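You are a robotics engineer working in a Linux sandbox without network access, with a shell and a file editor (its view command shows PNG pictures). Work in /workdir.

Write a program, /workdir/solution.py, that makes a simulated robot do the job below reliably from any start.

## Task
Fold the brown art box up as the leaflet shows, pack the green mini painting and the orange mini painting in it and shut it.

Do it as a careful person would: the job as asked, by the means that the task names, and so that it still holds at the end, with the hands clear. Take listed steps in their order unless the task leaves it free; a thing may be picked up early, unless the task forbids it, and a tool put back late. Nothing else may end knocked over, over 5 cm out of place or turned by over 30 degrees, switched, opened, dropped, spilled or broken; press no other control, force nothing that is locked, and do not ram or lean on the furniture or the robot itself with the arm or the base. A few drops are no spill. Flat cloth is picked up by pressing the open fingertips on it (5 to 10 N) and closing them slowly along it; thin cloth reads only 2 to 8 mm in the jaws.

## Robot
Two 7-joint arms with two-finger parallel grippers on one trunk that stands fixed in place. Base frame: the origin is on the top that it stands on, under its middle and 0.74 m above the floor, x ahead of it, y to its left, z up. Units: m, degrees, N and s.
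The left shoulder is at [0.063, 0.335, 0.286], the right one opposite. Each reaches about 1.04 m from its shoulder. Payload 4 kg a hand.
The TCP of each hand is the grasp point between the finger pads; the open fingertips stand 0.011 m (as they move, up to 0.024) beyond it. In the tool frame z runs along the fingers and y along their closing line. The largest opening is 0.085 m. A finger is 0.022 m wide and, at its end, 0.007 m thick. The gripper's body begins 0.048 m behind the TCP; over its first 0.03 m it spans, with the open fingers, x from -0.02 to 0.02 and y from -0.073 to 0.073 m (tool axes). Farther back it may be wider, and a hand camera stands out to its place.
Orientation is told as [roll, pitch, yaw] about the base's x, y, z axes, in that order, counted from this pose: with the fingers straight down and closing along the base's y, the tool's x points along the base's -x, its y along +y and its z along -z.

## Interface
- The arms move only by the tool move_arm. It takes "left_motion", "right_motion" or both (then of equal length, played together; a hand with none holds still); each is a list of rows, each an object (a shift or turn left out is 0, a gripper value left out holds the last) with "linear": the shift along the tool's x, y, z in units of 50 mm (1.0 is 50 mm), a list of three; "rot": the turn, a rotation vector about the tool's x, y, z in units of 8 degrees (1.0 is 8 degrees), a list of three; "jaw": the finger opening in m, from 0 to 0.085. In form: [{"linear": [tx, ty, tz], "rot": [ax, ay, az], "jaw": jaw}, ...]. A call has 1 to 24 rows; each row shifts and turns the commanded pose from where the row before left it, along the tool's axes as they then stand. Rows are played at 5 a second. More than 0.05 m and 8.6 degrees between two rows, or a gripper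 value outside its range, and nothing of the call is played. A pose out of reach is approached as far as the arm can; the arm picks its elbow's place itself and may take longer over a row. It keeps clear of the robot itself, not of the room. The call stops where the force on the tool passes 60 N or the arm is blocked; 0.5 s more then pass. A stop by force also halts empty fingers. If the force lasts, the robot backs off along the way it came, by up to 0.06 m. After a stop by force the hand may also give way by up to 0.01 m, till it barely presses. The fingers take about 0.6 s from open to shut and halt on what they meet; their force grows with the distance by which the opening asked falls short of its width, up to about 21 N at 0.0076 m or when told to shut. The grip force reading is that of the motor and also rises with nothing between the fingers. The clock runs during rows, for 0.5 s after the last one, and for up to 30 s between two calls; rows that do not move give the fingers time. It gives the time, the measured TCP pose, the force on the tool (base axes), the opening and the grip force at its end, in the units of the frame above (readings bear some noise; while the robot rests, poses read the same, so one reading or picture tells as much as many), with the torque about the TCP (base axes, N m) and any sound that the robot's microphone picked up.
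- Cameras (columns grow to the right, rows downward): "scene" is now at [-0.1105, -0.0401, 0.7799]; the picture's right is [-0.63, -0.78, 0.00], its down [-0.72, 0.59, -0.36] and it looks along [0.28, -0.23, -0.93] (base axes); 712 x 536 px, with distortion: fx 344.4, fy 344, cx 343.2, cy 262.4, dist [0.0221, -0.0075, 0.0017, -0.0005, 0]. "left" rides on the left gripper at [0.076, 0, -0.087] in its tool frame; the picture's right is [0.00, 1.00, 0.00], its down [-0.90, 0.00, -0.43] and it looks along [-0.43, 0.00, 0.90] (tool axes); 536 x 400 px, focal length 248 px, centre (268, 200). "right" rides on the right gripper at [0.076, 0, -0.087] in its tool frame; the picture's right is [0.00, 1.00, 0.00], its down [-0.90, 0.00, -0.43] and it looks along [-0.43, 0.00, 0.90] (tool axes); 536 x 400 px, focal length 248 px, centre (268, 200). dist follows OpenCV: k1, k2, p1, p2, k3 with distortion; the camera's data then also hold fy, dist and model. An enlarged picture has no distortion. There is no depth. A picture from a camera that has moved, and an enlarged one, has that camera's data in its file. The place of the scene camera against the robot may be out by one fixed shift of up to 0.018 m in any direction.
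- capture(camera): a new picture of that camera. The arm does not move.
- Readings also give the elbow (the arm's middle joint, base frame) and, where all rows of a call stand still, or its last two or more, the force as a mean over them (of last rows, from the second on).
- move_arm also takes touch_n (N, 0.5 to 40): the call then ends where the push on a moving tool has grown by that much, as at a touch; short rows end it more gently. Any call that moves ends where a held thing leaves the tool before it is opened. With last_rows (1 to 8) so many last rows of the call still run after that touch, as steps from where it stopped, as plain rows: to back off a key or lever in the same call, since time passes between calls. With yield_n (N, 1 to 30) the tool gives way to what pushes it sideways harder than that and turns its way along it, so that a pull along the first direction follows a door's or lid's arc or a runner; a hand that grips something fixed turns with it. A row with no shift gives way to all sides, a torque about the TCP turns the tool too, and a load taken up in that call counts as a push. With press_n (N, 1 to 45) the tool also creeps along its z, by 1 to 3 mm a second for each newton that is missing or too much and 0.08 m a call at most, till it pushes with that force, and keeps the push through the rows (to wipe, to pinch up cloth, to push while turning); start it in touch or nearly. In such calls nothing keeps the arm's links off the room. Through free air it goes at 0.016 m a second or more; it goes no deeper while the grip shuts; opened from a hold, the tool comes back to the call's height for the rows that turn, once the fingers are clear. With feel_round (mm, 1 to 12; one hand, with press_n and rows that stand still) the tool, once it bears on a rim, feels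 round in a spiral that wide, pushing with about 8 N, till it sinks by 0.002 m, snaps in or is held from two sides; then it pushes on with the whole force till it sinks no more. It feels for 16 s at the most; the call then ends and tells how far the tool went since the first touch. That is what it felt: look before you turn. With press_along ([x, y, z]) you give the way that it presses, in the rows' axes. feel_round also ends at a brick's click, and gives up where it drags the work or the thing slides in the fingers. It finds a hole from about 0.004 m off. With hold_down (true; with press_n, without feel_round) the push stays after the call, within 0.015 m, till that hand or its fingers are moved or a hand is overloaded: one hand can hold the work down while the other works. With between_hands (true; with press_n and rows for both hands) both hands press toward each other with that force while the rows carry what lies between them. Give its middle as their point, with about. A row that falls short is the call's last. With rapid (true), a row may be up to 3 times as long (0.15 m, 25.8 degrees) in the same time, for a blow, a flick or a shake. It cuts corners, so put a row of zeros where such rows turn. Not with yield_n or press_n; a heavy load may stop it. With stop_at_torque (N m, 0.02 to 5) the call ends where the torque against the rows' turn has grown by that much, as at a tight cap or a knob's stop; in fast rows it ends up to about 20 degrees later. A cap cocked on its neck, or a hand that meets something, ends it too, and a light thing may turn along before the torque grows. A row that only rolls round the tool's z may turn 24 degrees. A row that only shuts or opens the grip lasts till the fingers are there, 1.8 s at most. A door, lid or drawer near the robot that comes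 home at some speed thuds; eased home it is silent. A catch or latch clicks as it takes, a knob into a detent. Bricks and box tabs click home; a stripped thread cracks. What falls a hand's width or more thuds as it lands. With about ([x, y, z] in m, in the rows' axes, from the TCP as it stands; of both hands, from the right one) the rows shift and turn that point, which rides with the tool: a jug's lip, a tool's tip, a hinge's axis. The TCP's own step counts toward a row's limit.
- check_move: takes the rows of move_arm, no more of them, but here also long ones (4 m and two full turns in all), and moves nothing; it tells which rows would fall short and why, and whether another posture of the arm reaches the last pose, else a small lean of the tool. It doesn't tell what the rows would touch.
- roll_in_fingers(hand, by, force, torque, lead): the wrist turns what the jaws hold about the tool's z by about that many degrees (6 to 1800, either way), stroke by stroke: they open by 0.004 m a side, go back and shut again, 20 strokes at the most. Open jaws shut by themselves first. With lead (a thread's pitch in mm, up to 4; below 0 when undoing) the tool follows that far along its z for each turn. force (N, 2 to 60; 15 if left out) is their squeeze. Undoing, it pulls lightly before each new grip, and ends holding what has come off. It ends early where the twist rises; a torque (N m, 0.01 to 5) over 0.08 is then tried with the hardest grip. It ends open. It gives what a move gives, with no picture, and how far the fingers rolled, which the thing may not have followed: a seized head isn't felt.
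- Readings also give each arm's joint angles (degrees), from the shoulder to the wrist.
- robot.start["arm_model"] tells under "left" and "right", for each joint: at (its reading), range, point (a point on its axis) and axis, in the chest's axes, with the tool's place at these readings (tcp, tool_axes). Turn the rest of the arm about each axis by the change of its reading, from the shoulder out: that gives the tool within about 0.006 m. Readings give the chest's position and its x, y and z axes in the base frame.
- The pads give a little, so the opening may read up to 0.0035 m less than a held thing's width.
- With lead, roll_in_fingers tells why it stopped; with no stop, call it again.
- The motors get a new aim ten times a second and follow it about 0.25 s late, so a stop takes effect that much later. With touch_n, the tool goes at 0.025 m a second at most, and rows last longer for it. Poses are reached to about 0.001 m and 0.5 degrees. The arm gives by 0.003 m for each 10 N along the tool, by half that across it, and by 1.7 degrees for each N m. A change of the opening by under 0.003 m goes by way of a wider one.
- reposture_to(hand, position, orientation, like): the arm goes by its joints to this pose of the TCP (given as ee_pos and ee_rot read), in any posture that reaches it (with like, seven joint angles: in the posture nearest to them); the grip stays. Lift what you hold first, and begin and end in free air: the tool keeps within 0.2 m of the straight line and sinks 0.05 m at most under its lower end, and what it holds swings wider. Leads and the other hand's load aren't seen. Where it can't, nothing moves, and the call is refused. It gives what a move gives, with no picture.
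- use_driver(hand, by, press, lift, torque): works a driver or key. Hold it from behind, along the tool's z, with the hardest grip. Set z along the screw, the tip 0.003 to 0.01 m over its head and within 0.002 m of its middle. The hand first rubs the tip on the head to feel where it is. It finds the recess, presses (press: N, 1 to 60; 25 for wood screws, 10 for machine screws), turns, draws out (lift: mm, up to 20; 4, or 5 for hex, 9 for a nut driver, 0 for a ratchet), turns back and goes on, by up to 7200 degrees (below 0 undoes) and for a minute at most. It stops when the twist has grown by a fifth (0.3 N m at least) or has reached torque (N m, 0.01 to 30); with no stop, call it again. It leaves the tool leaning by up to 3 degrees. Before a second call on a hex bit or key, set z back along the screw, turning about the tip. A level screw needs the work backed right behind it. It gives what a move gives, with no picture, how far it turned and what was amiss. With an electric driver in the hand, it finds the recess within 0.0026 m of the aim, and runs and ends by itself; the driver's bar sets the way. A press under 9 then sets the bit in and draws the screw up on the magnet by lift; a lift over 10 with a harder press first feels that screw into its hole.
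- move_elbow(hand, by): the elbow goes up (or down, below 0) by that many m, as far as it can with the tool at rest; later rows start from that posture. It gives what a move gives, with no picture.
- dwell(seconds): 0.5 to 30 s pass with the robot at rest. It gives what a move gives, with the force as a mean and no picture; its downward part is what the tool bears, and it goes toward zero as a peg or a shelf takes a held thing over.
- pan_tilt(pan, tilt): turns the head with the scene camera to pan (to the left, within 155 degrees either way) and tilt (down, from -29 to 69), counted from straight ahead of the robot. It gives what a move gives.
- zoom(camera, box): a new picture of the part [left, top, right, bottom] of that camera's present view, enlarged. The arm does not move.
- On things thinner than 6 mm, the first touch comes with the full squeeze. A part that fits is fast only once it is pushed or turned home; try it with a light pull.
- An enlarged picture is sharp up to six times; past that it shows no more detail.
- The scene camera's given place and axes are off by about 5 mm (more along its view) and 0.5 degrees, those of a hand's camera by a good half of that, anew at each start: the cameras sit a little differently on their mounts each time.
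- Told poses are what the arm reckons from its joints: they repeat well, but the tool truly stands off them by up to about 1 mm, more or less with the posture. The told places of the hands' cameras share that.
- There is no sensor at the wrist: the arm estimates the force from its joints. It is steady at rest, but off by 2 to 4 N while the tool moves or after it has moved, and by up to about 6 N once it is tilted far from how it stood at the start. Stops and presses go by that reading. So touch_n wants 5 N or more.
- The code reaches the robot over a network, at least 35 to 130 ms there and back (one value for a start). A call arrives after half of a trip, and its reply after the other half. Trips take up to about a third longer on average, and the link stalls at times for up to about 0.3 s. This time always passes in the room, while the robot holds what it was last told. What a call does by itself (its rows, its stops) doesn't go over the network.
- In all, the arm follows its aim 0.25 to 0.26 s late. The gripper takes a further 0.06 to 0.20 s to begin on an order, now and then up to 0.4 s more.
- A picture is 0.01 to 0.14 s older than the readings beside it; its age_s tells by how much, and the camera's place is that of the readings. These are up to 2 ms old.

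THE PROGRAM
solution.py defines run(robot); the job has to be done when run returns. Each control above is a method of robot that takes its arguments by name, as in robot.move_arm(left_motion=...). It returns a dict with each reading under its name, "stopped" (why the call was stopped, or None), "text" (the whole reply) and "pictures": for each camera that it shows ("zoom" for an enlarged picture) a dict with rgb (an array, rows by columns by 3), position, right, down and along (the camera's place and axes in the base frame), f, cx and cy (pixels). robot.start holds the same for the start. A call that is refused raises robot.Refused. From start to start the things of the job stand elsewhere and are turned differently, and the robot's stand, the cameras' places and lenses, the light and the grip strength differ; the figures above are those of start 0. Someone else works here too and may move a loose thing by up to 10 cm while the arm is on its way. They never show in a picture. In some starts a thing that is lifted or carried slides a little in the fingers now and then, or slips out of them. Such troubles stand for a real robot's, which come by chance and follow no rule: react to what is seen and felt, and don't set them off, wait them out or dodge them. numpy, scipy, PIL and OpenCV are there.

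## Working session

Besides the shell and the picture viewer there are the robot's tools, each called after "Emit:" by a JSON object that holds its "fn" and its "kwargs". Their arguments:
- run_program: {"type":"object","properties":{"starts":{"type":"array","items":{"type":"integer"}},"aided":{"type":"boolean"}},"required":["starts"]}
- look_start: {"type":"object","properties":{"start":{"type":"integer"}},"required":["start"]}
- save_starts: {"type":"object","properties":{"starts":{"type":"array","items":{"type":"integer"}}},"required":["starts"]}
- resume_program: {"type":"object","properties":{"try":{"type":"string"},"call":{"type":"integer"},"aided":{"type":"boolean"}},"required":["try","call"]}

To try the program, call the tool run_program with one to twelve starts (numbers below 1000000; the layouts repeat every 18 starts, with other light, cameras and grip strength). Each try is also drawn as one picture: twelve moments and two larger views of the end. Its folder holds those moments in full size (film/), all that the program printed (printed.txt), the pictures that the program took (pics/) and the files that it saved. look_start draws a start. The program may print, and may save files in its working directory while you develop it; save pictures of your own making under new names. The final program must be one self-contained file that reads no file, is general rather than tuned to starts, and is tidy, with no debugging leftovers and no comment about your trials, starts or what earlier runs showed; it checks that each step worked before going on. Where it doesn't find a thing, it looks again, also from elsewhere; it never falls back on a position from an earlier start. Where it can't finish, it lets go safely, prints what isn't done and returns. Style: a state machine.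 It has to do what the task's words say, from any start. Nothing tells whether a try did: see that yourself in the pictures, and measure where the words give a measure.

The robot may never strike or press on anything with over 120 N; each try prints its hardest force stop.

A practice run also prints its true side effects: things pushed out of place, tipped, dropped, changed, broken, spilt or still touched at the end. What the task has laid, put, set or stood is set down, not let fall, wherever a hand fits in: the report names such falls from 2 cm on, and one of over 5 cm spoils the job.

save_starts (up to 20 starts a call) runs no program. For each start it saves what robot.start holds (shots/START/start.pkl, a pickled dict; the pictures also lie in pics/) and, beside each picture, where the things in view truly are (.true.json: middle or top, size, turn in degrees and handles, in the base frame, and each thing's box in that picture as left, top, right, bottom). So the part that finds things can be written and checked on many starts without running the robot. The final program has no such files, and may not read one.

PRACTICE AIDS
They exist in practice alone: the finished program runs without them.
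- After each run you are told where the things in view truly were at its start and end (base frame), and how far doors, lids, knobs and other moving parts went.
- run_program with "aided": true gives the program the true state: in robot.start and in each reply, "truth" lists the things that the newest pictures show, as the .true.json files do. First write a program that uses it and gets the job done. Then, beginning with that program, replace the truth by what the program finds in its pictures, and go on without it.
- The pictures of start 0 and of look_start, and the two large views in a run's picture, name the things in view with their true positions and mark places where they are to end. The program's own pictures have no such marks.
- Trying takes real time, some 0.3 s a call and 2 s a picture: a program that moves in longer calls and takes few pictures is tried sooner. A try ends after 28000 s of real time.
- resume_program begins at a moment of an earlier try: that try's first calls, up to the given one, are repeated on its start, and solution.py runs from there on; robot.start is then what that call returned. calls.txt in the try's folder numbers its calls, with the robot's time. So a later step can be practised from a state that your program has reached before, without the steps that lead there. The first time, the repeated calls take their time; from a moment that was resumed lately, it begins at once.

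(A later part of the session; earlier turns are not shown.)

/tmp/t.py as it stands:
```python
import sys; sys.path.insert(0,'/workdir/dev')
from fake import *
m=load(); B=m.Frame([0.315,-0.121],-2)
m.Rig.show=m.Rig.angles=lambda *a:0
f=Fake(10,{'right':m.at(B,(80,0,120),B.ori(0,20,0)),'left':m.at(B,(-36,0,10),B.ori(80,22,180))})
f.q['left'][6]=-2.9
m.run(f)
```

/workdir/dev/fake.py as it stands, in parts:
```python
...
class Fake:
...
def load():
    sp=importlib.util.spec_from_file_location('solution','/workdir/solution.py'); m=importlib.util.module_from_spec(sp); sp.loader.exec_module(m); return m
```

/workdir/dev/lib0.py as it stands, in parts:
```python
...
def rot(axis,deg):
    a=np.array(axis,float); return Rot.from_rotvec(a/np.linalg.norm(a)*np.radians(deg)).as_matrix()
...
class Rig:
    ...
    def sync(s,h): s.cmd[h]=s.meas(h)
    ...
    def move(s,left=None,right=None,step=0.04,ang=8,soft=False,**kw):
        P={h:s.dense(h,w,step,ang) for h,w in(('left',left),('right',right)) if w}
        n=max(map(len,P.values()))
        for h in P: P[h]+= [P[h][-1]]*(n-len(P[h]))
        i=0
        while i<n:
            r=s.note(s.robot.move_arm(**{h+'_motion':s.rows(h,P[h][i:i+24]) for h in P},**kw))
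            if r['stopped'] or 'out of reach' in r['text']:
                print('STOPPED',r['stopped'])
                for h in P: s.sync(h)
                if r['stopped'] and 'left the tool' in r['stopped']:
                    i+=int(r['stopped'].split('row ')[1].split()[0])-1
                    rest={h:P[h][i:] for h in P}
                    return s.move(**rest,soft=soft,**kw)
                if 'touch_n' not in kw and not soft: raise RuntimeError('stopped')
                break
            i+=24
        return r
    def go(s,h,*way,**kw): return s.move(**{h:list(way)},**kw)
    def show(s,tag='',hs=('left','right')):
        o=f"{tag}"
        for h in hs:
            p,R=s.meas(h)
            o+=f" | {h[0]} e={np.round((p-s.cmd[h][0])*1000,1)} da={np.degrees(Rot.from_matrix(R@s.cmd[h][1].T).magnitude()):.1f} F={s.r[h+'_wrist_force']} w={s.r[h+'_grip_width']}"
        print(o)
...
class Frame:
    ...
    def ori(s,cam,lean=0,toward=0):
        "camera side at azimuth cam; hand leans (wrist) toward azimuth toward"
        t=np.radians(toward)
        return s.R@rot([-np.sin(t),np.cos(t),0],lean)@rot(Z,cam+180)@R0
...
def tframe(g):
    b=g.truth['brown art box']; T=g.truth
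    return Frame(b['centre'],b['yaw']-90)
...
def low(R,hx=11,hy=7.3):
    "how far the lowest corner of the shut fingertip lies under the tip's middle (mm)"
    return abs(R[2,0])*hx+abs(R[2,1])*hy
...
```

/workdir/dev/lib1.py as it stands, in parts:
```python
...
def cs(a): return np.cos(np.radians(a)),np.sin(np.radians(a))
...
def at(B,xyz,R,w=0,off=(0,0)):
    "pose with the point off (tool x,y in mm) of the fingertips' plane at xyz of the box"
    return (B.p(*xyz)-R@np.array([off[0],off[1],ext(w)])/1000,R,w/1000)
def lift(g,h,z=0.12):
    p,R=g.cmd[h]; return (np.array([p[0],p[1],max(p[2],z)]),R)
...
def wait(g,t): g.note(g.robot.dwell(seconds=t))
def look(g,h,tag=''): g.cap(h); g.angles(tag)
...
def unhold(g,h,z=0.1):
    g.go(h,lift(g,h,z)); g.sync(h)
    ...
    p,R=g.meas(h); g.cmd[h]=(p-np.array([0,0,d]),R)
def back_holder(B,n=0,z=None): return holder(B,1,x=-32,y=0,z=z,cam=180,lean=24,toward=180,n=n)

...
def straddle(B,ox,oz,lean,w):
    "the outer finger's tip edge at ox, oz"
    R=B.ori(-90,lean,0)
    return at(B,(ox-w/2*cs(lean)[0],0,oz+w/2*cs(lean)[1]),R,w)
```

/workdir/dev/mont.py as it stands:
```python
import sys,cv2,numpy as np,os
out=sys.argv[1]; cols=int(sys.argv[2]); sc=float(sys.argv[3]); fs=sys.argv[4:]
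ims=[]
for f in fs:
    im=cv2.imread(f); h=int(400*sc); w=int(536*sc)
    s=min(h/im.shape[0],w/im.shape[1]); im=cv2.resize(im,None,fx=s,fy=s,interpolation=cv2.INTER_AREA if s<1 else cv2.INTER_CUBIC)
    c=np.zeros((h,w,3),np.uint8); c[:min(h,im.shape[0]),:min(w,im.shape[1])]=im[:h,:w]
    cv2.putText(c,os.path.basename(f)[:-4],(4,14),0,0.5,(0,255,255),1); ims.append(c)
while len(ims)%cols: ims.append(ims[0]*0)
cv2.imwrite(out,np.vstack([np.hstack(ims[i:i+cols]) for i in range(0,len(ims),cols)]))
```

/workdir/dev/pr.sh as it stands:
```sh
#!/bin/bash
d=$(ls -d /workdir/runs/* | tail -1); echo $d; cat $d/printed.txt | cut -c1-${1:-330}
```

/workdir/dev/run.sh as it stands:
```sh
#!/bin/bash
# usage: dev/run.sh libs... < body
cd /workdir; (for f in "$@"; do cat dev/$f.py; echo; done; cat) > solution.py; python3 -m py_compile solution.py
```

Emit:
{"fn": "resume_program", "kwargs": {"try": "024_start10", "call": 82, "aided": true}}

```text
start 10: the program ran to its end; ended at 189 s after 29 calls; force stops 0; side effects: art box is still touched; picture: runs/025_start10/film.png
truly, at the start (base frame, m): brown art box middle [0.206, -0.118, 0.002], turned 89.0 degrees; green mini painting middle [0.229, -0.307, 0.008], turned 177.0 degrees; brown art box inside top [0.204, -0.118, 0.003], turned 89.0 degrees; orange mini painting middle [0.141, 0.145, 0.008], turned 171.0 degrees; brown art box right front ear middle [0.298, -0.022, 0.002], turned to -0.0 degrees (shut 90.0, open 0.0); brown art box inner wall middle [0.344, -0.121, 0.002], turned to 0.0 degrees (shut 90.0, open 0.0); brown art box wall top middle [0.319, -0.12, 0.002], turned to -0.0 degrees (shut 90.0, open 0.0); brown art box front wall middle [0.294, -0.12, 0.002], turned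 to -0.0 degrees (shut 90.0, open 0.0); brown art box right side middle [0.208, -0.02, 0.002], turned to 0.0 degrees (shut 90.0, open 0.0); brown art box left front ear middle [0.295, -0.218, 0.002], turned to -0.0 degrees (shut 90.0, open 0.0); brown art box left side middle [0.204, -0.216, 0.002], turned to 0.0 degrees (shut 90.0, open 0.0); brown art box right back ear middle [0.12, -0.019, 0.002], turned to 0.0 degrees (shut 90.0, open 0.0); brown art box back wall middle [0.118, -0.116, 0.002], turned to -0.0 degrees (shut 90.0, open 0.0); brown art box left back ear middle [0.117, -0.214, 0.002], turned to 0.0 degrees (shut 90.0, open 0.0); brown art box right lid wing middle [0.034, -0.027, 0.002], turned to 0.0 degrees (shut 90.0, open 0.0); brown art box lid middle [0.035, -0.115, 0.002], turned to -0.0 degrees (shut 90.0, open 0.0)
truly, at the end (base frame, m): brown art box middle [0.319, -0.124, 0.002], turned 88.0 degrees; green mini painting middle [0.229, -0.307, 0.008], turned 177.0 degrees; brown art box inside top [0.317, -0.124, 0.003], turned 88.0 degrees; orange mini painting middle [0.141, 0.145, 0.008], turned 171.0 degrees; brown art box back wall middle [0.231, -0.121, 0.002], turned to 0.0 degrees (shut 90.0, open 0.0); brown art box inner wall middle [0.393, -0.127, 0.055], turned to 32.9 degrees (shut 90.0, open 0.0); brown art box right back ear middle [0.258, -0.069, 0.024], turned to 90.9 degrees (shut 90.0, open 0.0); brown art box left back ear middle [0.253, -0.174, 0.024], turned to 88.7 degrees (shut 90.0, open 0.0); brown art box wall top middle [0.411, -0.128, 0.039], turned to 56.9 degrees (shut 90.0, open 0.0); brown art box front wall middle [0.399, -0.128, 0.019], turned to 52.1 degrees (shut 90.0, open 0.0); brown art box right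 side middle [0.322, -0.047, 0.023], turned to 87.3 degrees (shut 90.0, open 0.0); brown art box left side middle [0.316, -0.201, 0.023], turned to 88.4 degrees (shut 90.0, open 0.0); brown art box right front ear middle [0.385, -0.077, 0.024], turned to 88.6 degrees (shut 90.0, open 0.0); brown art box left front ear middle [0.382, -0.177, 0.024], turned to 86.0 degrees (shut 90.0, open 0.0); brown art box lid middle [0.148, -0.117, 0.002], turned to 0.1 degrees (shut 90.0, open 0.0); brown art box right lid wing middle [0.149, -0.029, 0.002], turned to 0.0 degrees (shut 90.0, open 0.0)
truly, parts that move: brown art box right front ear turns from 90 (shut) to 0 (open) degrees: -0 at the start, -42.4 to 152.1 on the way, 88.6 at the end; brown art box inner wall turns from 90 (shut) to 0 (open) degrees: 0 at the start, 0 to 63.1 on the way, 32.9 at the end; brown art box wall top turns from 90 (shut) to 0 (open) degrees: -0 at the start, -0 to 98.5 on the way, 56.9 at the end; brown art box front wall turns from 90 (shut) to 0 (open) degrees: -0 at the start, -0 to 90.7 on the way, 52.1 at the end; brown art box right side turns from 90 (shut) to 0 (open) degrees: 0 at the start, 0 to 150.1 on the way, 87.3 at the end; brown art box left front ear turns from 90 (shut) to 0 (open) degrees: -0 at the start, -49.1 to 150.5 on the way, 86 at the end; brown art box left side turns from 90 (shut) to 0 (open) degrees: 0 at the start, 0 to 151.8 on the way, 88.4 at the end; brown art box right back ear turns from 90 (shut) to 0 (open) degrees: 0 at the start, -42.4 to 156.5 on the way, 90.9 at the end
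 ANG fw=51.9 iw=15.0 lbe=88.8 lfe=85.9 ls=88.4 rbe=91.0 rfe=88.6 rs=87.3 wt=55.9 ([0.314, -0.122, 0.001], 88.0, 0)
 | l e=[0.1 0.4 9.9] da=0.5 F=[-4.9, 5.6, 21.0] w=0.0 | r e=[1.1 0.2 1.3] da=0.5 F=[3.9, -2.0, -1.1] w=0.0853
 ANG fw=82.9 iw=15.0 lbe=88.8 lfe=88.9 ls=87.7 rbe=91.0 rfe=88.8 rs=87.3 wt=55.7 ([0.314, -0.122, 0.001], 88.0, 0)
(48, 48) | r e=[ 0.6 -0.3  1.4] da=0.4 F=[2.2, -2.0, 3.4] w=0.0487
 ANG fw=87.0 iw=15.0 lbe=88.8 lfe=89.3 ls=87.7 rbe=91.0 rfe=89.3 rs=87.3 wt=58.4 ([0.314, -0.123, 0.001], 88.0, 0)
(36, 41) | r e=[ 0.6 -0.2  0.9] da=0.5 F=[1.6, -0.9, 2.3] w=0.0409
 ANG fw=87.8 iw=18.7 lbe=88.8 lfe=89.4 ls=87.8 rbe=91.0 rfe=89.4 rs=87.7 wt=75.1 ([0.314, -0.123, 0.001], 88.0, 0)
  >>> stopped in row 4 (right hand) the held thing left the tool; the commanded pose is now the measured one
STOPPED stopped in row 4 (right hand): the held thing left the tool; the commanded pose is now the measured one
(20, 33) | r e=[-0.1 -0.2  0.2] da=0.2 F=[2.1, -0.4, 5.4] w=0.0328
 ANG fw=89.9 iw=22.9 lbe=88.8 lfe=89.7 ls=89.7 rbe=91.0 rfe=89.7 rs=89.7 wt=94.6 ([0.314, -0.123, 0.002], 88.0, 0)
(8, 25) | r e=[-0.8  0.1  0.9] da=0.2 F=[1.2, -0.9, 5.5] w=0.0255
 ANG fw=89.8 iw=39.1 lbe=88.8 lfe=89.6 ls=90.0 rbe=91.0 rfe=89.6 rs=90.0 wt=97.9 ([0.313, -0.123, 0.002], 88.0, 0)
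(0, 18) | r e=[-0.8  0.1  0.1] da=0.2 F=[-0.3, -0.8, 5.4] w=0.0191
 ANG fw=89.7 iw=57.9 lbe=88.8 lfe=89.6 ls=90.0 rbe=91.0 rfe=89.6 rs=90.0 wt=97.7 ([0.314, -0.123, 0.002], 88.0, 0)
(0, 14) | r e=[-1.1 -0.1  0.2] da=0.5 F=[-1.7, -0.7, 7.1] w=0.0183
 ANG fw=88.6 iw=60.6 lbe=88.8 lfe=89.5 ls=90.0 rbe=91.0 rfe=89.5 rs=90.0 wt=97.1 ([0.314, -0.123, 0.002], 88.0, 0)
(0, 10) | r e=[-2.   0.1 -0. ] da=0.4 F=[-3.1, -0.8, 5.8] w=0.0183
 ANG fw=88.5 iw=61.8 lbe=88.8 lfe=89.5 ls=90.0 rbe=91.0 rfe=89.5 rs=90.0 wt=96.2 ([0.315, -0.123, 0.002], 88.0, 0)
(0, 4) | r e=[-1.6 -0.4 -0.1] da=0.7 F=[-3.6, -0.5, 3.2] w=0.018
 ANG fw=88.5 iw=63.1 lbe=88.8 lfe=89.5 ls=89.9 rbe=91.0 rfe=89.5 rs=89.9 wt=95.4 ([0.318, -0.124, 0.002], 88.0, 0)
 ANG fw=87.8 iw=49.3 lbe=88.8 lfe=89.4 ls=89.9 rbe=91.0 rfe=89.4 rs=89.7 wt=92.9 ([0.318, -0.124, 0.002], 88.0, 0)
 ANG fw=52.1 iw=32.9 lbe=88.7 lfe=86.0 ls=88.4 rbe=90.9 rfe=88.6 rs=87.3 wt=56.9 ([0.319, -0.124, 0.002], 88.0, 0)
```

```bash
cd /workdir; dev/pr.sh 160 | head -12;  python3 dev/mont.py /tmp/m.png 4 0.75 $(ls runs/025_start10/pics/*.png | tail -12)
```

```text
/workdir/runs/025_start10
 ANG fw=51.9 iw=15.0 lbe=88.8 lfe=85.9 ls=88.4 rbe=91.0 rfe=88.6 rs=87.3 wt=55.9 ([0.314, -0.122, 0.001], 88.0, 0)
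 | l e=[0.1 0.4 9.9] da=0.5 F=[-4.9, 5.6, 21.0] w=0.0 | r e=[1.1 0.2 1.3] da=0.5 F=[3.9, -2.0, -1.1] w=0.0853
 ANG fw=82.9 iw=15.0 lbe=88.8 lfe=88.9 ls=87.7 rbe=91.0 rfe=88.8 rs=87.3 wt=55.7 ([0.314, -0.122, 0.001], 88.0, 0)
(48, 48) | r e=[ 0.6 -0.3  1.4] da=0.4 F=[2.2, -2.0, 3.4] w=0.0487
 ANG fw=87.0 iw=15.0 lbe=88.8 lfe=89.3 ls=87.7 rbe=91.0 rfe=89.3 rs=87.3 wt=58.4 ([0.314, -0.123, 0.001], 88.0, 0)
(36, 41) | r e=[ 0.6 -0.2  0.9] da=0.5 F=[1.6, -0.9, 2.3] w=0.0409
 ANG fw=87.8 iw=18.7 lbe=88.8 lfe=89.4 ls=87.8 rbe=91.0 rfe=89.4 rs=87.7 wt=75.1 ([0.314, -0.123, 0.001], 88.0, 0)
  >>> stopped in row 4 (right hand) the held thing left the tool; the commanded pose is now the measured one
STOPPED stopped in row 4 (right hand): the held thing left the tool; the commanded pose is now the measured one
(20, 33) | r e=[-0.1 -0.2  0.2] da=0.2 F=[2.1, -0.4, 5.4] w=0.0328
 ANG fw=89.9 iw=22.9 lbe=88.8 lfe=89.7 ls=89.7 rbe=91.0 rfe=89.7 rs=89.7 wt=94.6 ([0.314, -0.123, 0.002], 88.0, 0)
```

View /tmp/m.png

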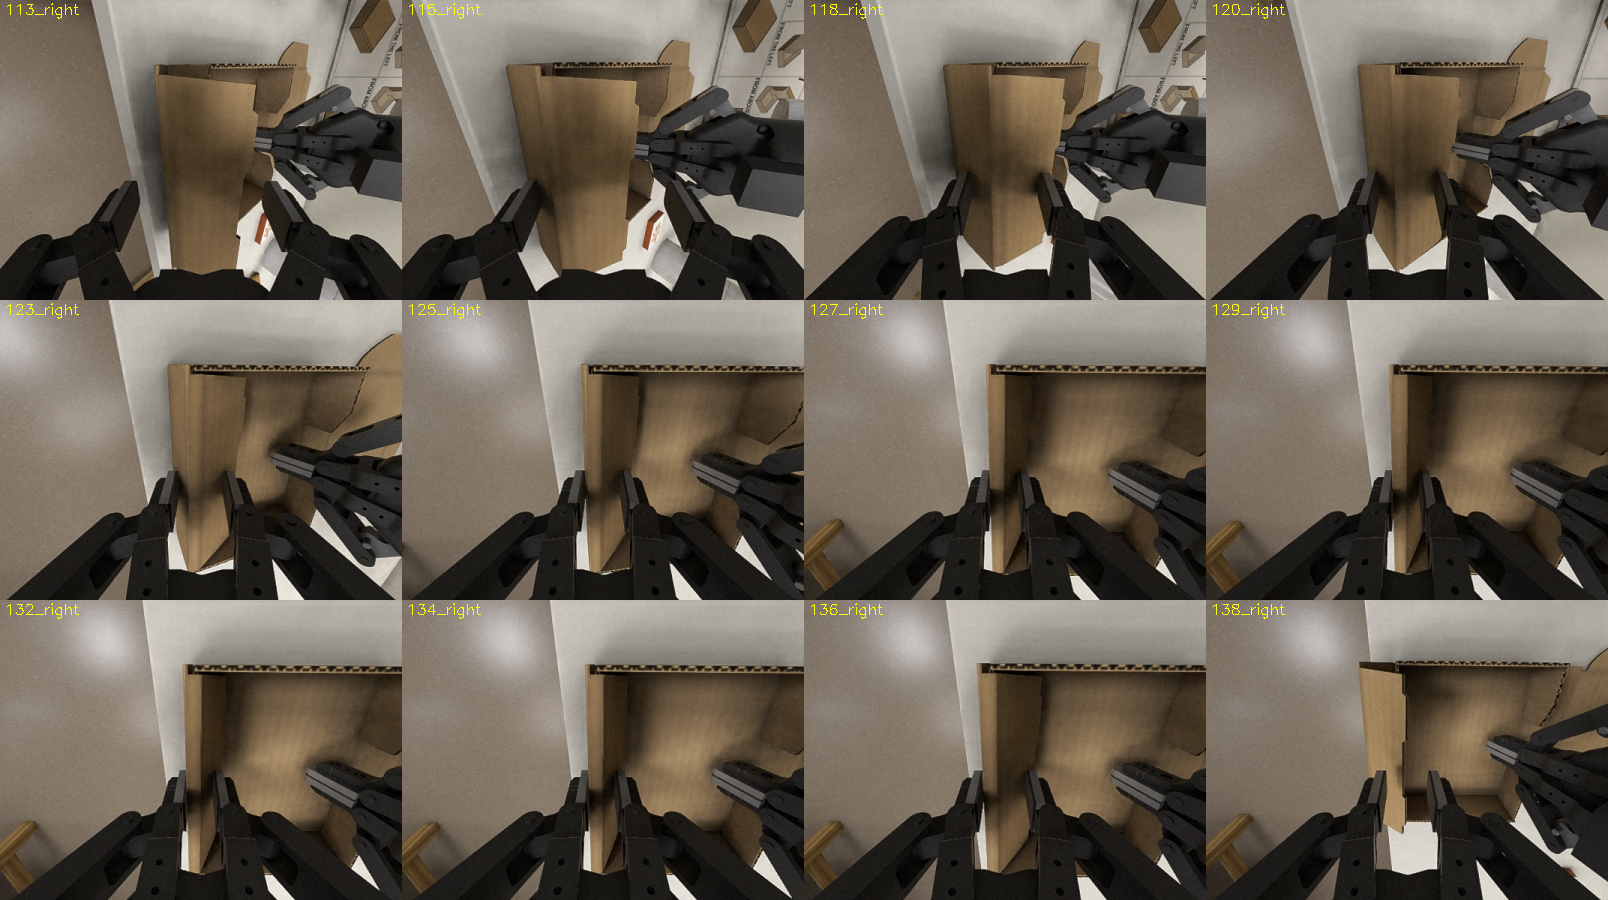

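```bash
cd /workdir; sed -n 83,98p runs/025_start10/calls.txt | tr '\n' ';'; sed -i 's/x=-32,y=0,z=z,cam=180,lean=24/x=-40,y=0,z=z,cam=180,lean=26/' dev/lib1.py
cat >> dev/lib1.py <<'E'
def rock(B,lean,w,jaw=None,depth=26,dz=0):
    "the outer pad on the front wall's top corner"
    p,R,_=straddle(B,68-depth*cs(lean)[1],45+dz-depth*cs(lean)[0],lean,w)
    return (p,R,(w if jaw is None else jaw)/1000)
E
dev/run.sh lib0 lib1 <<'E'
def run(robot):
    g=Rig(robot); B=Frame([0.314,-0.123],-2)
    unhold(g,'left')
    g.move(left=[at(B,(-30,60,90),B.ori(a)) for a in(0,-90,-170)]+[back_holder(B,z=70),back_holder(B)],right=[at(B,(150,0,110),B.ori(-90,20,0),85),straddle(B,135,45,45,85)])
    g.go('left',back_holder(B,n=32),step=0.004)
    g.go('right',straddle(B,105,18,45,85))
    g.go('right',straddle(B,68.3,22,48,85),step=0.01)
    g.go('right',*[straddle(B,68.3,22,*s) for s in[(48,70),(48,58),(48,48),(42,44),(36,41),(28,37),(20,33),(14,30),(8,27),(0,24)]],ang=4); g.show(); look(g,'right')
    for S in([(-5,21),(-10,18)],[(-10,16,10)],[(-6,14,6)],[(-3,12,2)],[(0,10,0)],[(3,10,0)],[(0,10,0)],[(-3,10,4)],[(0,10,6)]):
        g.go('right',*[rock(B,*s) for s in S],ang=3); g.show(S[-1],['right']); look(g,'right')
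    g.go('right',straddle(B,76,22,0,30)); look(g,'right')
    g.go('right',straddle(B,76,80,0,30)); look(g,'right')
E
python3 /tmp/t.py | cut -c1-50
```

```text
83 160.9 s move_arm;84 166.3 s move_arm;85 170.0 s move_arm;86 171.4 s move_arm;87 172.4 s move_arm;88 172.5 s capture;89 173.9 s move_arm;90 174.0 s capture;91 175.2 s move_arm;92 175.2 s capture;93 177.1 s move_arm;94 177.2 s capture;95 179.0 s move_arm;96 179.8 s move_arm;97 179.9 s capture;98 181.3 s move_arm;  1 t   1 unhold:163 n2 gap 76 arms 139 z 41 | l e
  2 t   6 run:182 n24 gap 38 arms 106 z 40 | l e0 
  3 t  10 run:182 n15 gap 57 arms 106 z 5 | l e0 j
  4 t  11 run:183 n4 gap 109 arms 227 z -8 | l e0 
  5 t  12 run:184 n2 gap 83 arms 196 z -8 | l e0 j
  6 t  13 run:185 n4 gap 49 arms 167 z -8 | l e0 j
  7 t  17 run:186 n17 gap 30 arms 74 z -8 | l e0 j
  8 t  18 run:188 n4 gap 22 arms 52 z -8 | l e0 j4
  9 t  19 run:188 n1 gap 24 arms 53 z -8 | l e0 j4
 10 t  20 run:188 n2 gap 27 arms 58 z -8 | l e0 j4
 11 t  21 run:188 n1 gap 35 arms 72 z -8 | l e0 j4
 12 t  21 run:188 n1 gap 40 arms 80 z -8 | l e0 j4
 13 t  22 run:188 n1 gap 43 arms 87 z -8 | l e0 j4
 14 t  23 run:188 n1 gap 40 arms 80 z -8 | l e0 j4
 15 t  23 run:188 n1 gap 35 arms 73 z -8 | l e0 j4
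 16 t  24 run:188 n1 gap 39 arms 80 z -8 | l e0 j4
 17 t  25 run:189 n1 gap 34 arms 78 z -8 | l e0 j4
 18 t  26 run:190 n2 gap 35 arms 87 z -8 | l e0 j4
```

Emit:
{"fn": "resume_program", "kwargs": {"try": "024_start10", "call": 82, "aided": true}}

```text
start 10: the program ran to its end; ended at 194 s after 31 calls; force stops 0; side effects: art box is still touched; picture: runs/026_start10/film.png
truly, at the start (base frame, m): brown art box middle [0.206, -0.118, 0.002], turned 89.0 degrees; green mini painting middle [0.229, -0.307, 0.008], turned 177.0 degrees; brown art box inside top [0.204, -0.118, 0.003], turned 89.0 degrees; orange mini painting middle [0.141, 0.145, 0.008], turned 171.0 degrees; brown art box right front ear middle [0.298, -0.022, 0.002], turned to -0.0 degrees (shut 90.0, open 0.0); brown art box inner wall middle [0.344, -0.121, 0.002], turned to 0.0 degrees (shut 90.0, open 0.0); brown art box wall top middle [0.319, -0.12, 0.002], turned to -0.0 degrees (shut 90.0, open 0.0); brown art box front wall middle [0.294, -0.12, 0.002], turned to -0.0 degrees (shut 90.0, open 0.0); brown art box right side middle [0.208, -0.02, 0.002], turned to 0.0 degrees (shut 90.0, open 0.0); brown art box left front ear middle [0.295, -0.218, 0.002], turned to -0.0 degrees (shut 90.0, open 0.0); brown art box left side middle [0.204, -0.216, 0.002], turned to 0.0 degrees (shut 90.0, open 0.0); brown art box right back ear middle [0.12, -0.019, 0.002], turned to 0.0 degrees (shut 90.0, open 0.0); brown art box back wall middle [0.118, -0.116, 0.002], turned to -0.0 degrees (shut 90.0, open 0.0); brown art box left back ear middle [0.117, -0.214, 0.002], turned to 0.0 degrees (shut 90.0, open 0.0); brown art box right lid wing middle [0.034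, -0.027, 0.002], turned to 0.0 degrees (shut 90.0, open 0.0); brown art box lid middle [0.035, -0.115, 0.002], turned to -0.0 degrees (shut 90.0, open 0.0)
truly, at the end (base frame, m): brown art box middle [0.315, -0.123, 0.002], turned 88.0 degrees; green mini painting middle [0.229, -0.307, 0.008], turned 177.0 degrees; brown art box inside top [0.313, -0.123, 0.003], turned 88.0 degrees; orange mini painting middle [0.141, 0.145, 0.008], turned 171.0 degrees; brown art box back wall middle [0.227, -0.12, 0.002], turned to 0.0 degrees (shut 90.0, open 0.0); brown art box left back ear middle [0.249, -0.173, 0.023], turned to 88.8 degrees (shut 90.0, open 0.0); brown art box right back ear middle [0.254, -0.068, 0.024], turned to 91.0 degrees (shut 90.0, open 0.0); brown art box wall top middle [0.378, -0.125, 0.046], turned to 69.9 degrees (shut 90.0, open 0.0); brown art box inner wall middle [0.374, -0.125, 0.026], turned to 107.6 degrees (shut 90.0, open 0.0); brown art box front wall middle [0.381, -0.125, 0.023], turned to 89.6 degrees (shut 90.0, open 0.0); brown art box left side middle [0.312, -0.2, 0.023], turned to 88.8 degrees (shut 90.0, open 0.0); brown art box right front ear middle [0.38, -0.075, 0.024], turned to 89.6 degrees (shut 90.0, open 0.0); brown art box right side middle [0.317, -0.046, 0.023], turned to 88.1 degrees (shut 90.0, open 0.0); brown art box left front ear middle [0.377, -0.175, 0.024], turned to 89.6 degrees (shut 90.0, open 0.0); brown art box lid middle [0.144, -0.117, 0.002], turned to -0.0 degrees (shut 90.0, open 0.0); brown art box left lid wing middle [0.138, -0.205, 0.002], turned to 0.1 degrees (shut 90.0, open 0.0)
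truly, parts that move: brown art box right front ear turns from 90 (shut) to 0 (open) degrees: -0 at the start, -0 to 90.3 on the way, 89.6 at the end; brown art box inner wall turns from 90 (shut) to 0 (open) degrees: 0 at the start, 0 to 107.7 on the way, 107.6 at the end; brown art box wall top turns from 90 (shut) to 0 (open) degrees: -0 at the start, -0 to 97.4 on the way, 69.9 at the end; brown art box front wall turns from 90 (shut) to 0 (open) degrees: -0 at the start, -0 to 90.6 on the way, 89.6 at the end; brown art box right side turns from 90 (shut) to 0 (open) degrees: 0 at the start, 0 to 90 on the way, 88.1 at the end; brown art box left front ear turns from 90 (shut) to 0 (open) degrees: -0 at the start, -0 to 90 on the way, 89.6 at the end; brown art box left side turns from 90 (shut) to 0 (open) degrees: 0 at the start, 0 to 90 on the way, 88.8 at the end; brown art box right back ear turns from 90 (shut) to 0 (open) degrees: 0 at the start, 0 to 91 on the way, 91 at the end
  >>> stopped in row 17 (right hand) the held thing left the tool; the commanded pose is now the measured one
STOPPED stopped in row 17 (right hand): the held thing left the tool; the commanded pose is now the measured one
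 | l e=[ 0.3 -0.7 10.7] da=0.5 F=[-2.5, 0.1, 4.3] w=0.0 | r e=[0.5 0.7 0.3] da=0.2 F=[0.8, -1.8, 2.4] w=0.0261
 ANG fw=89.2 iw=47.1 lbe=88.8 lfe=89.5 ls=89.9 rbe=91.0 rfe=89.5 rs=89.9 wt=96.4 ([0.315, -0.123, 0.002], 88.0, 0)
(-10, 18) | r e=[-2.1  0.8  3.5] da=1.0 F=[-4.2, -1.2, 12.2] w=0.0232
 ANG fw=89.7 iw=58.6 lbe=88.8 lfe=89.6 ls=90.0 rbe=91.0 rfe=89.6 rs=90.0 wt=97.4 ([0.315, -0.123, 0.002], 88.0, 0)
(-10, 16, 10) | r e=[-2.6  0.8  3.3] da=1.1 F=[-5.0, -1.0, 13.0] w=0.0232
 ANG fw=89.8 iw=59.9 lbe=88.8 lfe=89.6 ls=90.0 rbe=91.0 rfe=89.6 rs=90.0 wt=96.4 ([0.315, -0.123, 0.002], 88.0, 0)
(-6, 14, 6) | r e=[-1.6  0.8  3.4] da=0.9 F=[-2.0, 0.0, 10.5] w=0.0191
 ANG fw=90.3 iw=76.6 lbe=88.8 lfe=89.8 ls=89.7 rbe=91.0 rfe=89.8 rs=88.9 wt=84.5 ([0.315, -0.123, 0.002], 88.0, 0)
(-3, 12, 2) | r e=[-1.4  0.8  3. ] da=0.4 F=[-2.1, -0.8, 10.0] w=0.0177
 ANG fw=90.1 iw=80.0 lbe=88.8 lfe=89.6 ls=89.2 rbe=91.0 rfe=89.6 rs=88.8 wt=82.5 ([0.315, -0.123, 0.002], 88.0, 0)
(0, 10, 0) | r e=[0.1 0.9 2.9] da=0.5 F=[-1.2, -3.3, 9.6] w=0.0157
 ANG fw=88.4 iw=83.7 lbe=88.8 lfe=89.5 ls=88.9 rbe=91.0 rfe=89.5 rs=88.5 wt=81.8 ([0.315, -0.123, 0.002], 88.0, 0)
(3, 10, 0) | r e=[1.7 0.6 3. ] da=0.4 F=[1.1, -1.6, 7.7] w=0.0139
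 ANG fw=88.7 iw=92.2 lbe=88.8 lfe=89.5 ls=88.9 rbe=91.0 rfe=89.5 rs=88.5 wt=76.5 ([0.315, -0.123, 0.002], 88.0, 0)
(0, 10, 0) | r e=[0.4 0.8 3. ] da=0.4 F=[0.5, -2.1, 10.3] w=0.0139
 ANG fw=89.1 iw=93.5 lbe=88.8 lfe=89.5 ls=88.9 rbe=91.0 rfe=89.5 rs=88.5 wt=75.4 ([0.315, -0.123, 0.002], 88.0, 0)
(-3, 10, 4) | r e=[-1.   0.9  3.4] da=1.0 F=[-1.7, -1.8, 9.9] w=0.0136
 ANG fw=90.6 iw=99.7 lbe=88.8 lfe=90.0 ls=88.9 rbe=91.0 rfe=90.3 rs=88.3 wt=71.0 ([0.315, -0.123, 0.002], 88.0, 0)
(0, 10, 6) | r e=[1.4 1.  3.2] da=0.3 F=[1.2, 0.1, 9.7] w=0.0104
 ANG fw=89.7 iw=107.7 lbe=88.8 lfe=89.6 ls=88.8 rbe=91.0 rfe=89.6 rs=88.1 wt=69.9 ([0.315, -0.123, 0.002], 88.0, 0)
 ANG fw=89.6 iw=107.7 lbe=88.8 lfe=89.6 ls=88.8 rbe=91.0 rfe=89.6 rs=88.1 wt=69.9 ([0.315, -0.123, 0.002], 88.0, 0)
 ANG fw=89.6 iw=107.6 lbe=88.8 lfe=89.6 ls=88.8 rbe=91.0 rfe=89.6 rs=88.1 wt=69.9 ([0.315, -0.123, 0.002], 88.0, 0)
```

```bash
cd /workdir; tail -2 runs/026_start10/calls.txt; python3 - <<'E'
s=open('dev/lib0.py').read()
s=s.replace("""                for h in P: s.sync(h)
                if r['stopped'] and 'left the tool' in r['stopped']:
                    i+=int(r['stopped'].split('row ')[1].split()[0])-1
                    rest={h:P[h][i:] for h in P}
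""","""                was=dict(s.cmd)
                for h in was: s.sync(h)
                if r['stopped'] and 'left the tool' in r['stopped']:
                    i+=int(r['stopped'].split('row ')[1].split()[0])-1
                    rest={h:P[h][i:] if h in P else [was[h]] for h in was}
""")
open('dev/lib0.py','w').write(s)
E
cat >> dev/lib1.py <<'E'
def fold_flat(g,B,h,hinge,az,L,hold,over=150,extra=3,tilt=0):
    "hinge: x,y; az: the flap's outward direction; hold: (hand, f(n,z))"
    F=Frame(B.p(*hinge,0),B.yaw+az); o,hp=hold
    T=F.R@rot(X,tilt)@F.R.T; dz=6.5*abs(cs(tilt)[1])
    lead=lambda x,z,lean=0: at(F,(x,0,z+dz),T@F.ori(0,lean,0),0,(-11,0))
    def on(a,r,d=0):
        c,sn=cs(a); return lead(r*c+(1.5-d)*sn,1.5+r*sn-(1.5-d)*c,min(15,(a-60)/3))
    g.move(**{o:[hp(z=70),hp()],h:[lead(L+8,70),lead(L+8,8)]})
    g.go(o,hp(n=30),step=0.004)
    g.go(h,lead(L+8,-0.5),lead(L-6,-0.5),step=0.005); g.show('push')
    g.go(h,*[lead((L-6)*cs(a)[0],(L-6)*cs(a)[1]-0.5) for a in range(5,61,5)]); g.show('60'); look(g,h)
    W=[on(a,L-8) for a in range(70,143,8)]
    g.go(h,*W,on(over,L-7),on(over,L-7,extra)); wait(g,5); g.show('over'); look(g,h)
    g.go(h,*W[::-1],lead(L-10,70)); look(g,h,'rest')
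def presser(B,x,y,cam,lean,toward):
    R=B.ori(cam,lean,toward)
    def f(z=None,n=0):
        p,_,w=at(B,(x,y,3+low(R)+(0 if n else 2) if z is None else z),R)
        return (p-Z*n/3000,R,w)
    return f
def shift_box(g,B,B2,h='right'):
    P=lambda F,z,w:at(F,(63.2,0,z),F.ori(-90),w)
    g.go(h,P(B,70,30),P(B,18,30)); g.go(h,P(B,18,0)); g.show('grip',[h])
    g.go(h,P(B2,18,0),step=0.012,ang=4); g.go(h,P(B2,18,30)); g.go(h,P(B2,70,30))
E
dev/run.sh lib0 lib1 <<'E'
def run(robot):
    g=Rig(robot); B=Frame([0.315,-0.123],-2)
    R=B.ori(-90)
    g.go('right',at(B,(62,0,60),R)); g.go('right',at(B,(62,0,50),R))
    for z in(46,43,40):
        g.go('right',at(B,(62,0,z),R),step=0.003); g.show(z,['right']); look(g,'right')
    g.go('right',at(B,(62,0,70),R)); look(g,'right')
    unhold(g,'left'); g.go('left',*[at(B,(-80,110,90),B.ori(a)) for a in(-90,0,80)])
    B2=Frame([0.36,-0.10],0); shift_box(g,B,B2); look(g,'right'); B=tframe(g) if g.truth else B2
    fold_flat(g,B,'left',(-175,72.3),90,34.7,('right',presser(B,-160,-35,-45,25,-35)))
    g.go('right',lift(g,'right',0.09))
    fold_flat(g,B,'right',(-168,-72.3),-90,34.7,('left',presser(B,-175,36,80,17,80)),tilt=-22)
    g.go('left',lift(g,'left',0.09))
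    g.go('left',*[at(B,(-230,60,90),B.ori(a)) for a in(0,-90,-175)])
    fold_flat(g,B,'left',(-232,0),180,36,('right',presser(B,-140,0,0,22,0)),over=160)
E
cat > /tmp/t.py <<'E'
import sys; sys.path.insert(0,'/workdir/dev')
from fake import *
m=load(); B=m.Frame([0.315,-0.121],-2)
m.Rig.show=m.Rig.angles=lambda *a:0
f=Fake(10,{'right':m.straddle(B,76,80,0,30),'left':m.back_holder(B)})
m.run(f)
E
python3 /tmp/t.py | cut -c1-150
```

```text
112 194.4 s move_arm
113 194.5 s capture
  1 t   1 run:207 n1 gap 40 arms 87 z 5 | l e0 j4 106..106 j6 33..33 j7 61..61 | r e0 j4 117..117 j6 34..34 j7 -125..-125
  2 t   1 run:207 n1 gap 39 arms 84 z 5 | l e0 j4 106..106 j6 33..33 j7 60..60 | r e0 j4 118..118 j6 32..32 j7 -124..-124
  3 t   2 run:209 n2 gap 39 arms 83 z 5 | l e0 j4 106..106 j6 33..33 j7 59..60 | r e0 j4 118..118 j6 31..32 j7 -124..-123
  4 t   3 run:209 n1 gap 39 arms 82 z 5 | l e0 j4 106..106 j6 33..33 j7 59..59 | r e0 j4 118..118 j6 31..31 j7 -123..-123
  5 t   4 run:209 n1 gap 39 arms 81 z 5 | l e0 j4 106..106 j6 34..34 j7 59..59 | r e0 j4 118..118 j6 30..30 j7 -123..-123
  6 t   4 run:210 n1 gap 43 arms 91 z 5 | l e0 j4 106..106 j6 34..34 j7 59..59 | r e0 j4 117..117 j6 36..36 j7 -123..-123
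  7 t   5 unhold:164 n2 gap 39 arms 75 z 39 | l e0 j4 104..105 j6 37..41 j7 64..70 | r e0 j4 117..117 j6 36..36 j7 -123..-123
  8 t  11 run:211 n24 gap 22 arms 64 z 70 | l e0 j4 104..115 j6 40..44 j7 -53..67 | r e0 j4 117..117 j6 36..36 j7 -123..-123
  9 t  13 run:211 n10 gap 44 arms 74 z 70 | l e0 j4 115..115 j6 40..40 j7 -131..-62 | r e0 j4 117..117 j6 36..36 j7 -123..-123
 10 t  14 shift_box:201 n3 gap 61 arms 73 z 18 | l e0 j4 115..115 j6 40..40 j7 -135..-134 | r e0 j4 117..119 j6 26..35 j7 -123..-122
 11 t  15 shift_box:201 n1 gap 66 arms 73 z 18 | l e0 j4 115..115 j6 40..40 j7 -136..-136 | r e0 j4 119..119 j6 27..27 j7 -122..-122
 12 t  16 shift_box:202 n5 gap 68 arms 74 z 18 | l e0 j4 114..114 j6 40..40 j7 -138..-137 | r e0 j4 109..117 j6 28..33 j7 -122..-120
 13 t  17 shift_box:202 n1 gap 86 arms 82 z 18 | l e0 j4 114..114 j6 40..40 j7 -138..-138 | r e0 j4 109..109 j6 32..32 j7 -120..-120
 14 t  18 shift_box:202 n2 gap 72 arms 84 z 44 | l e0 j4 114..114 j6 40..40 j7 -138..-138 | r e0 j4 107..108 j6 36..40 j7 -120..-120
 15 t  20 fold_flat:186 n9 gap 83 arms 114 z 5 | l e0 j4 120..129 j6 19..36 j7 -153..-146 | r e0 j4 112..138 j6 24..38 j7 -111..-31
 16 t  21 fold_flat:187 n3 gap 86 arms 115 z -7 | l e0 j4 129..129 j6 19..19 j7 -153..-153 | r e0 j4 138..138 j6 25..25 j7 -24..-18
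 17 t  23 fold_flat:188 n5 gap 72 arms 102 z -7 | l e0 j4 126..129 j6 18..19 j7 -154..-153 | r e0 j4 138..138 j6 26..27 j7 -16..-15
 18 t  26 fold_flat:189 n12 gap 60 arms 92 z -7 | l e0 j4 123..126 j6 19..25 j7 -156..-154 | r e0 j4 138..138 j6 28..28 j7 -14..-14
 19 t  29 fold_flat:191 n12 gap 50 arms 92 z -7 | l e0 j4 126..133 j6 1..20 j7 -154..-144 | r e0 j4 138..138 j6 28..28 j7 -14..-14
 20 t  37 fold_flat:192 n12 gap 56 arms 97 z -7 | l e0 j4 123..133 j6 2..33 j7 -152..-142 | r e0 j4 138..138 j6 28..28 j7 -14..-14
 21 t  37 run:214 n2 gap 69 arms 98 z 28 | l e0 j4 123..123 j6 33..33 j7 -154..-153 | r e0 j4 136..138 j6 34..40 j7 -33..-24
 22 t  40 fold_flat:186 n9 gap 62 arms 96 z 5 | l e0 j4 124..128 j6 2..27 j7 -147..-123 | r e0 j4 136..139 j6 30..44 j7 -93..-43
 23 t  41 fold_flat:187 n3 gap 87 arms 118 z -7 | l e0 j4 128..128 j6 -0..1 j7 -122..-122 | r e0 j4 139..139 j6 29..29 j7 -91..-90
 24 t  42 fold_flat:188 n5 gap 74 arms 105 z -7 | l e0 j4 128..128 j6 -0..-0 j7 -122..-122 | r e0 j4 138..139 j6 28..28 j7 -93..-91
 25 t  45 fold_flat:189 n12 gap 63 arms 93 z -7 | l e0 j4 128..128 j6 -0..-0 j7 -123..-122 | r e0 j4 136..138 j6 28..34 j7 -98..-93
 26 t  48 fold_flat:191 n12 gap 53 arms 94 z -7 | l e0 j4 128..128 j6 -0..-0 j7 -123..-123 | r e0 j4 137..141 j6 28..33 j7 -93..-63
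 27 t  56 fold_flat:192 n12 gap 58 arms 99 z -7 | l e0 j4 128..128 j6 -0..-0 j7 -123..-123 | r e0 j4 135..141 j6 30..44 j7 -98..-63
 28 t  57 run:216 n2 gap 70 arms 101 z 28 | l e0 j4 126..128 j6 7..15 j7 -121..-120 | r e0 j4 135..135 j6 44..44 j7 -100..-99
 29 t  62 run:217 n24 gap 44 arms 98 z 66 | l e0 j4 116..125 j6 18..39 j7 -115..14 | r e0 j4 135..135 j6 43..44 j7 -102..-101
 30 t  65 run:217 n10 gap 66 arms 111 z 70 | l e0 j4 116..116 j6 39..39 j7 23..90 | r e0 j4 135..135 j6 43..43 j7 -102..-102
 31 t  68 fold_flat:186 n14 gap 74 arms 103 z 5 | l e0 j4 108..113 j6 31..40 j7 90..94 | r e0 j4 121..134 j6 39..47 j7 -96..-21
 32 t  69 fold_flat:187 n3 gap 85 arms 110 z -7 | l e0 j4 109..109 j6 31..31 j7 94..94 | r e0 j4 122..122 j6 37..38 j7 -19..-17
 33 t  71 fold_flat:188 n5 gap 71 arms 96 z -7 | l e0 j4 109..110 j6 30..31 j7 94..96 | r e0 j4 122..122 j6 37..37 j7 -17..-16
 34 t  74 fold_flat:189 n12 gap 58 arms 85 z -7 | l e0 j4 109..109 j6 30..34 j7 96..98 | r e0 j4 122..122 j6 37..37 j7 -16..-16
 35 t  76 fold_flat:191 n12 gap 42 arms 81 z -7 | l e0 j4 109..110 j6 32..34 j7 69..93 | r e0 j4 122..122 j6 37..37 j7 -16..-16
 36 t  84 fold_flat:192 n12 gap 52 arms 89 z -7 | l e0 j4 107..110 j6 33..41 j7 68..92 | r e0 j4 122..122 j6 37..37 j7 -16..-16
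```

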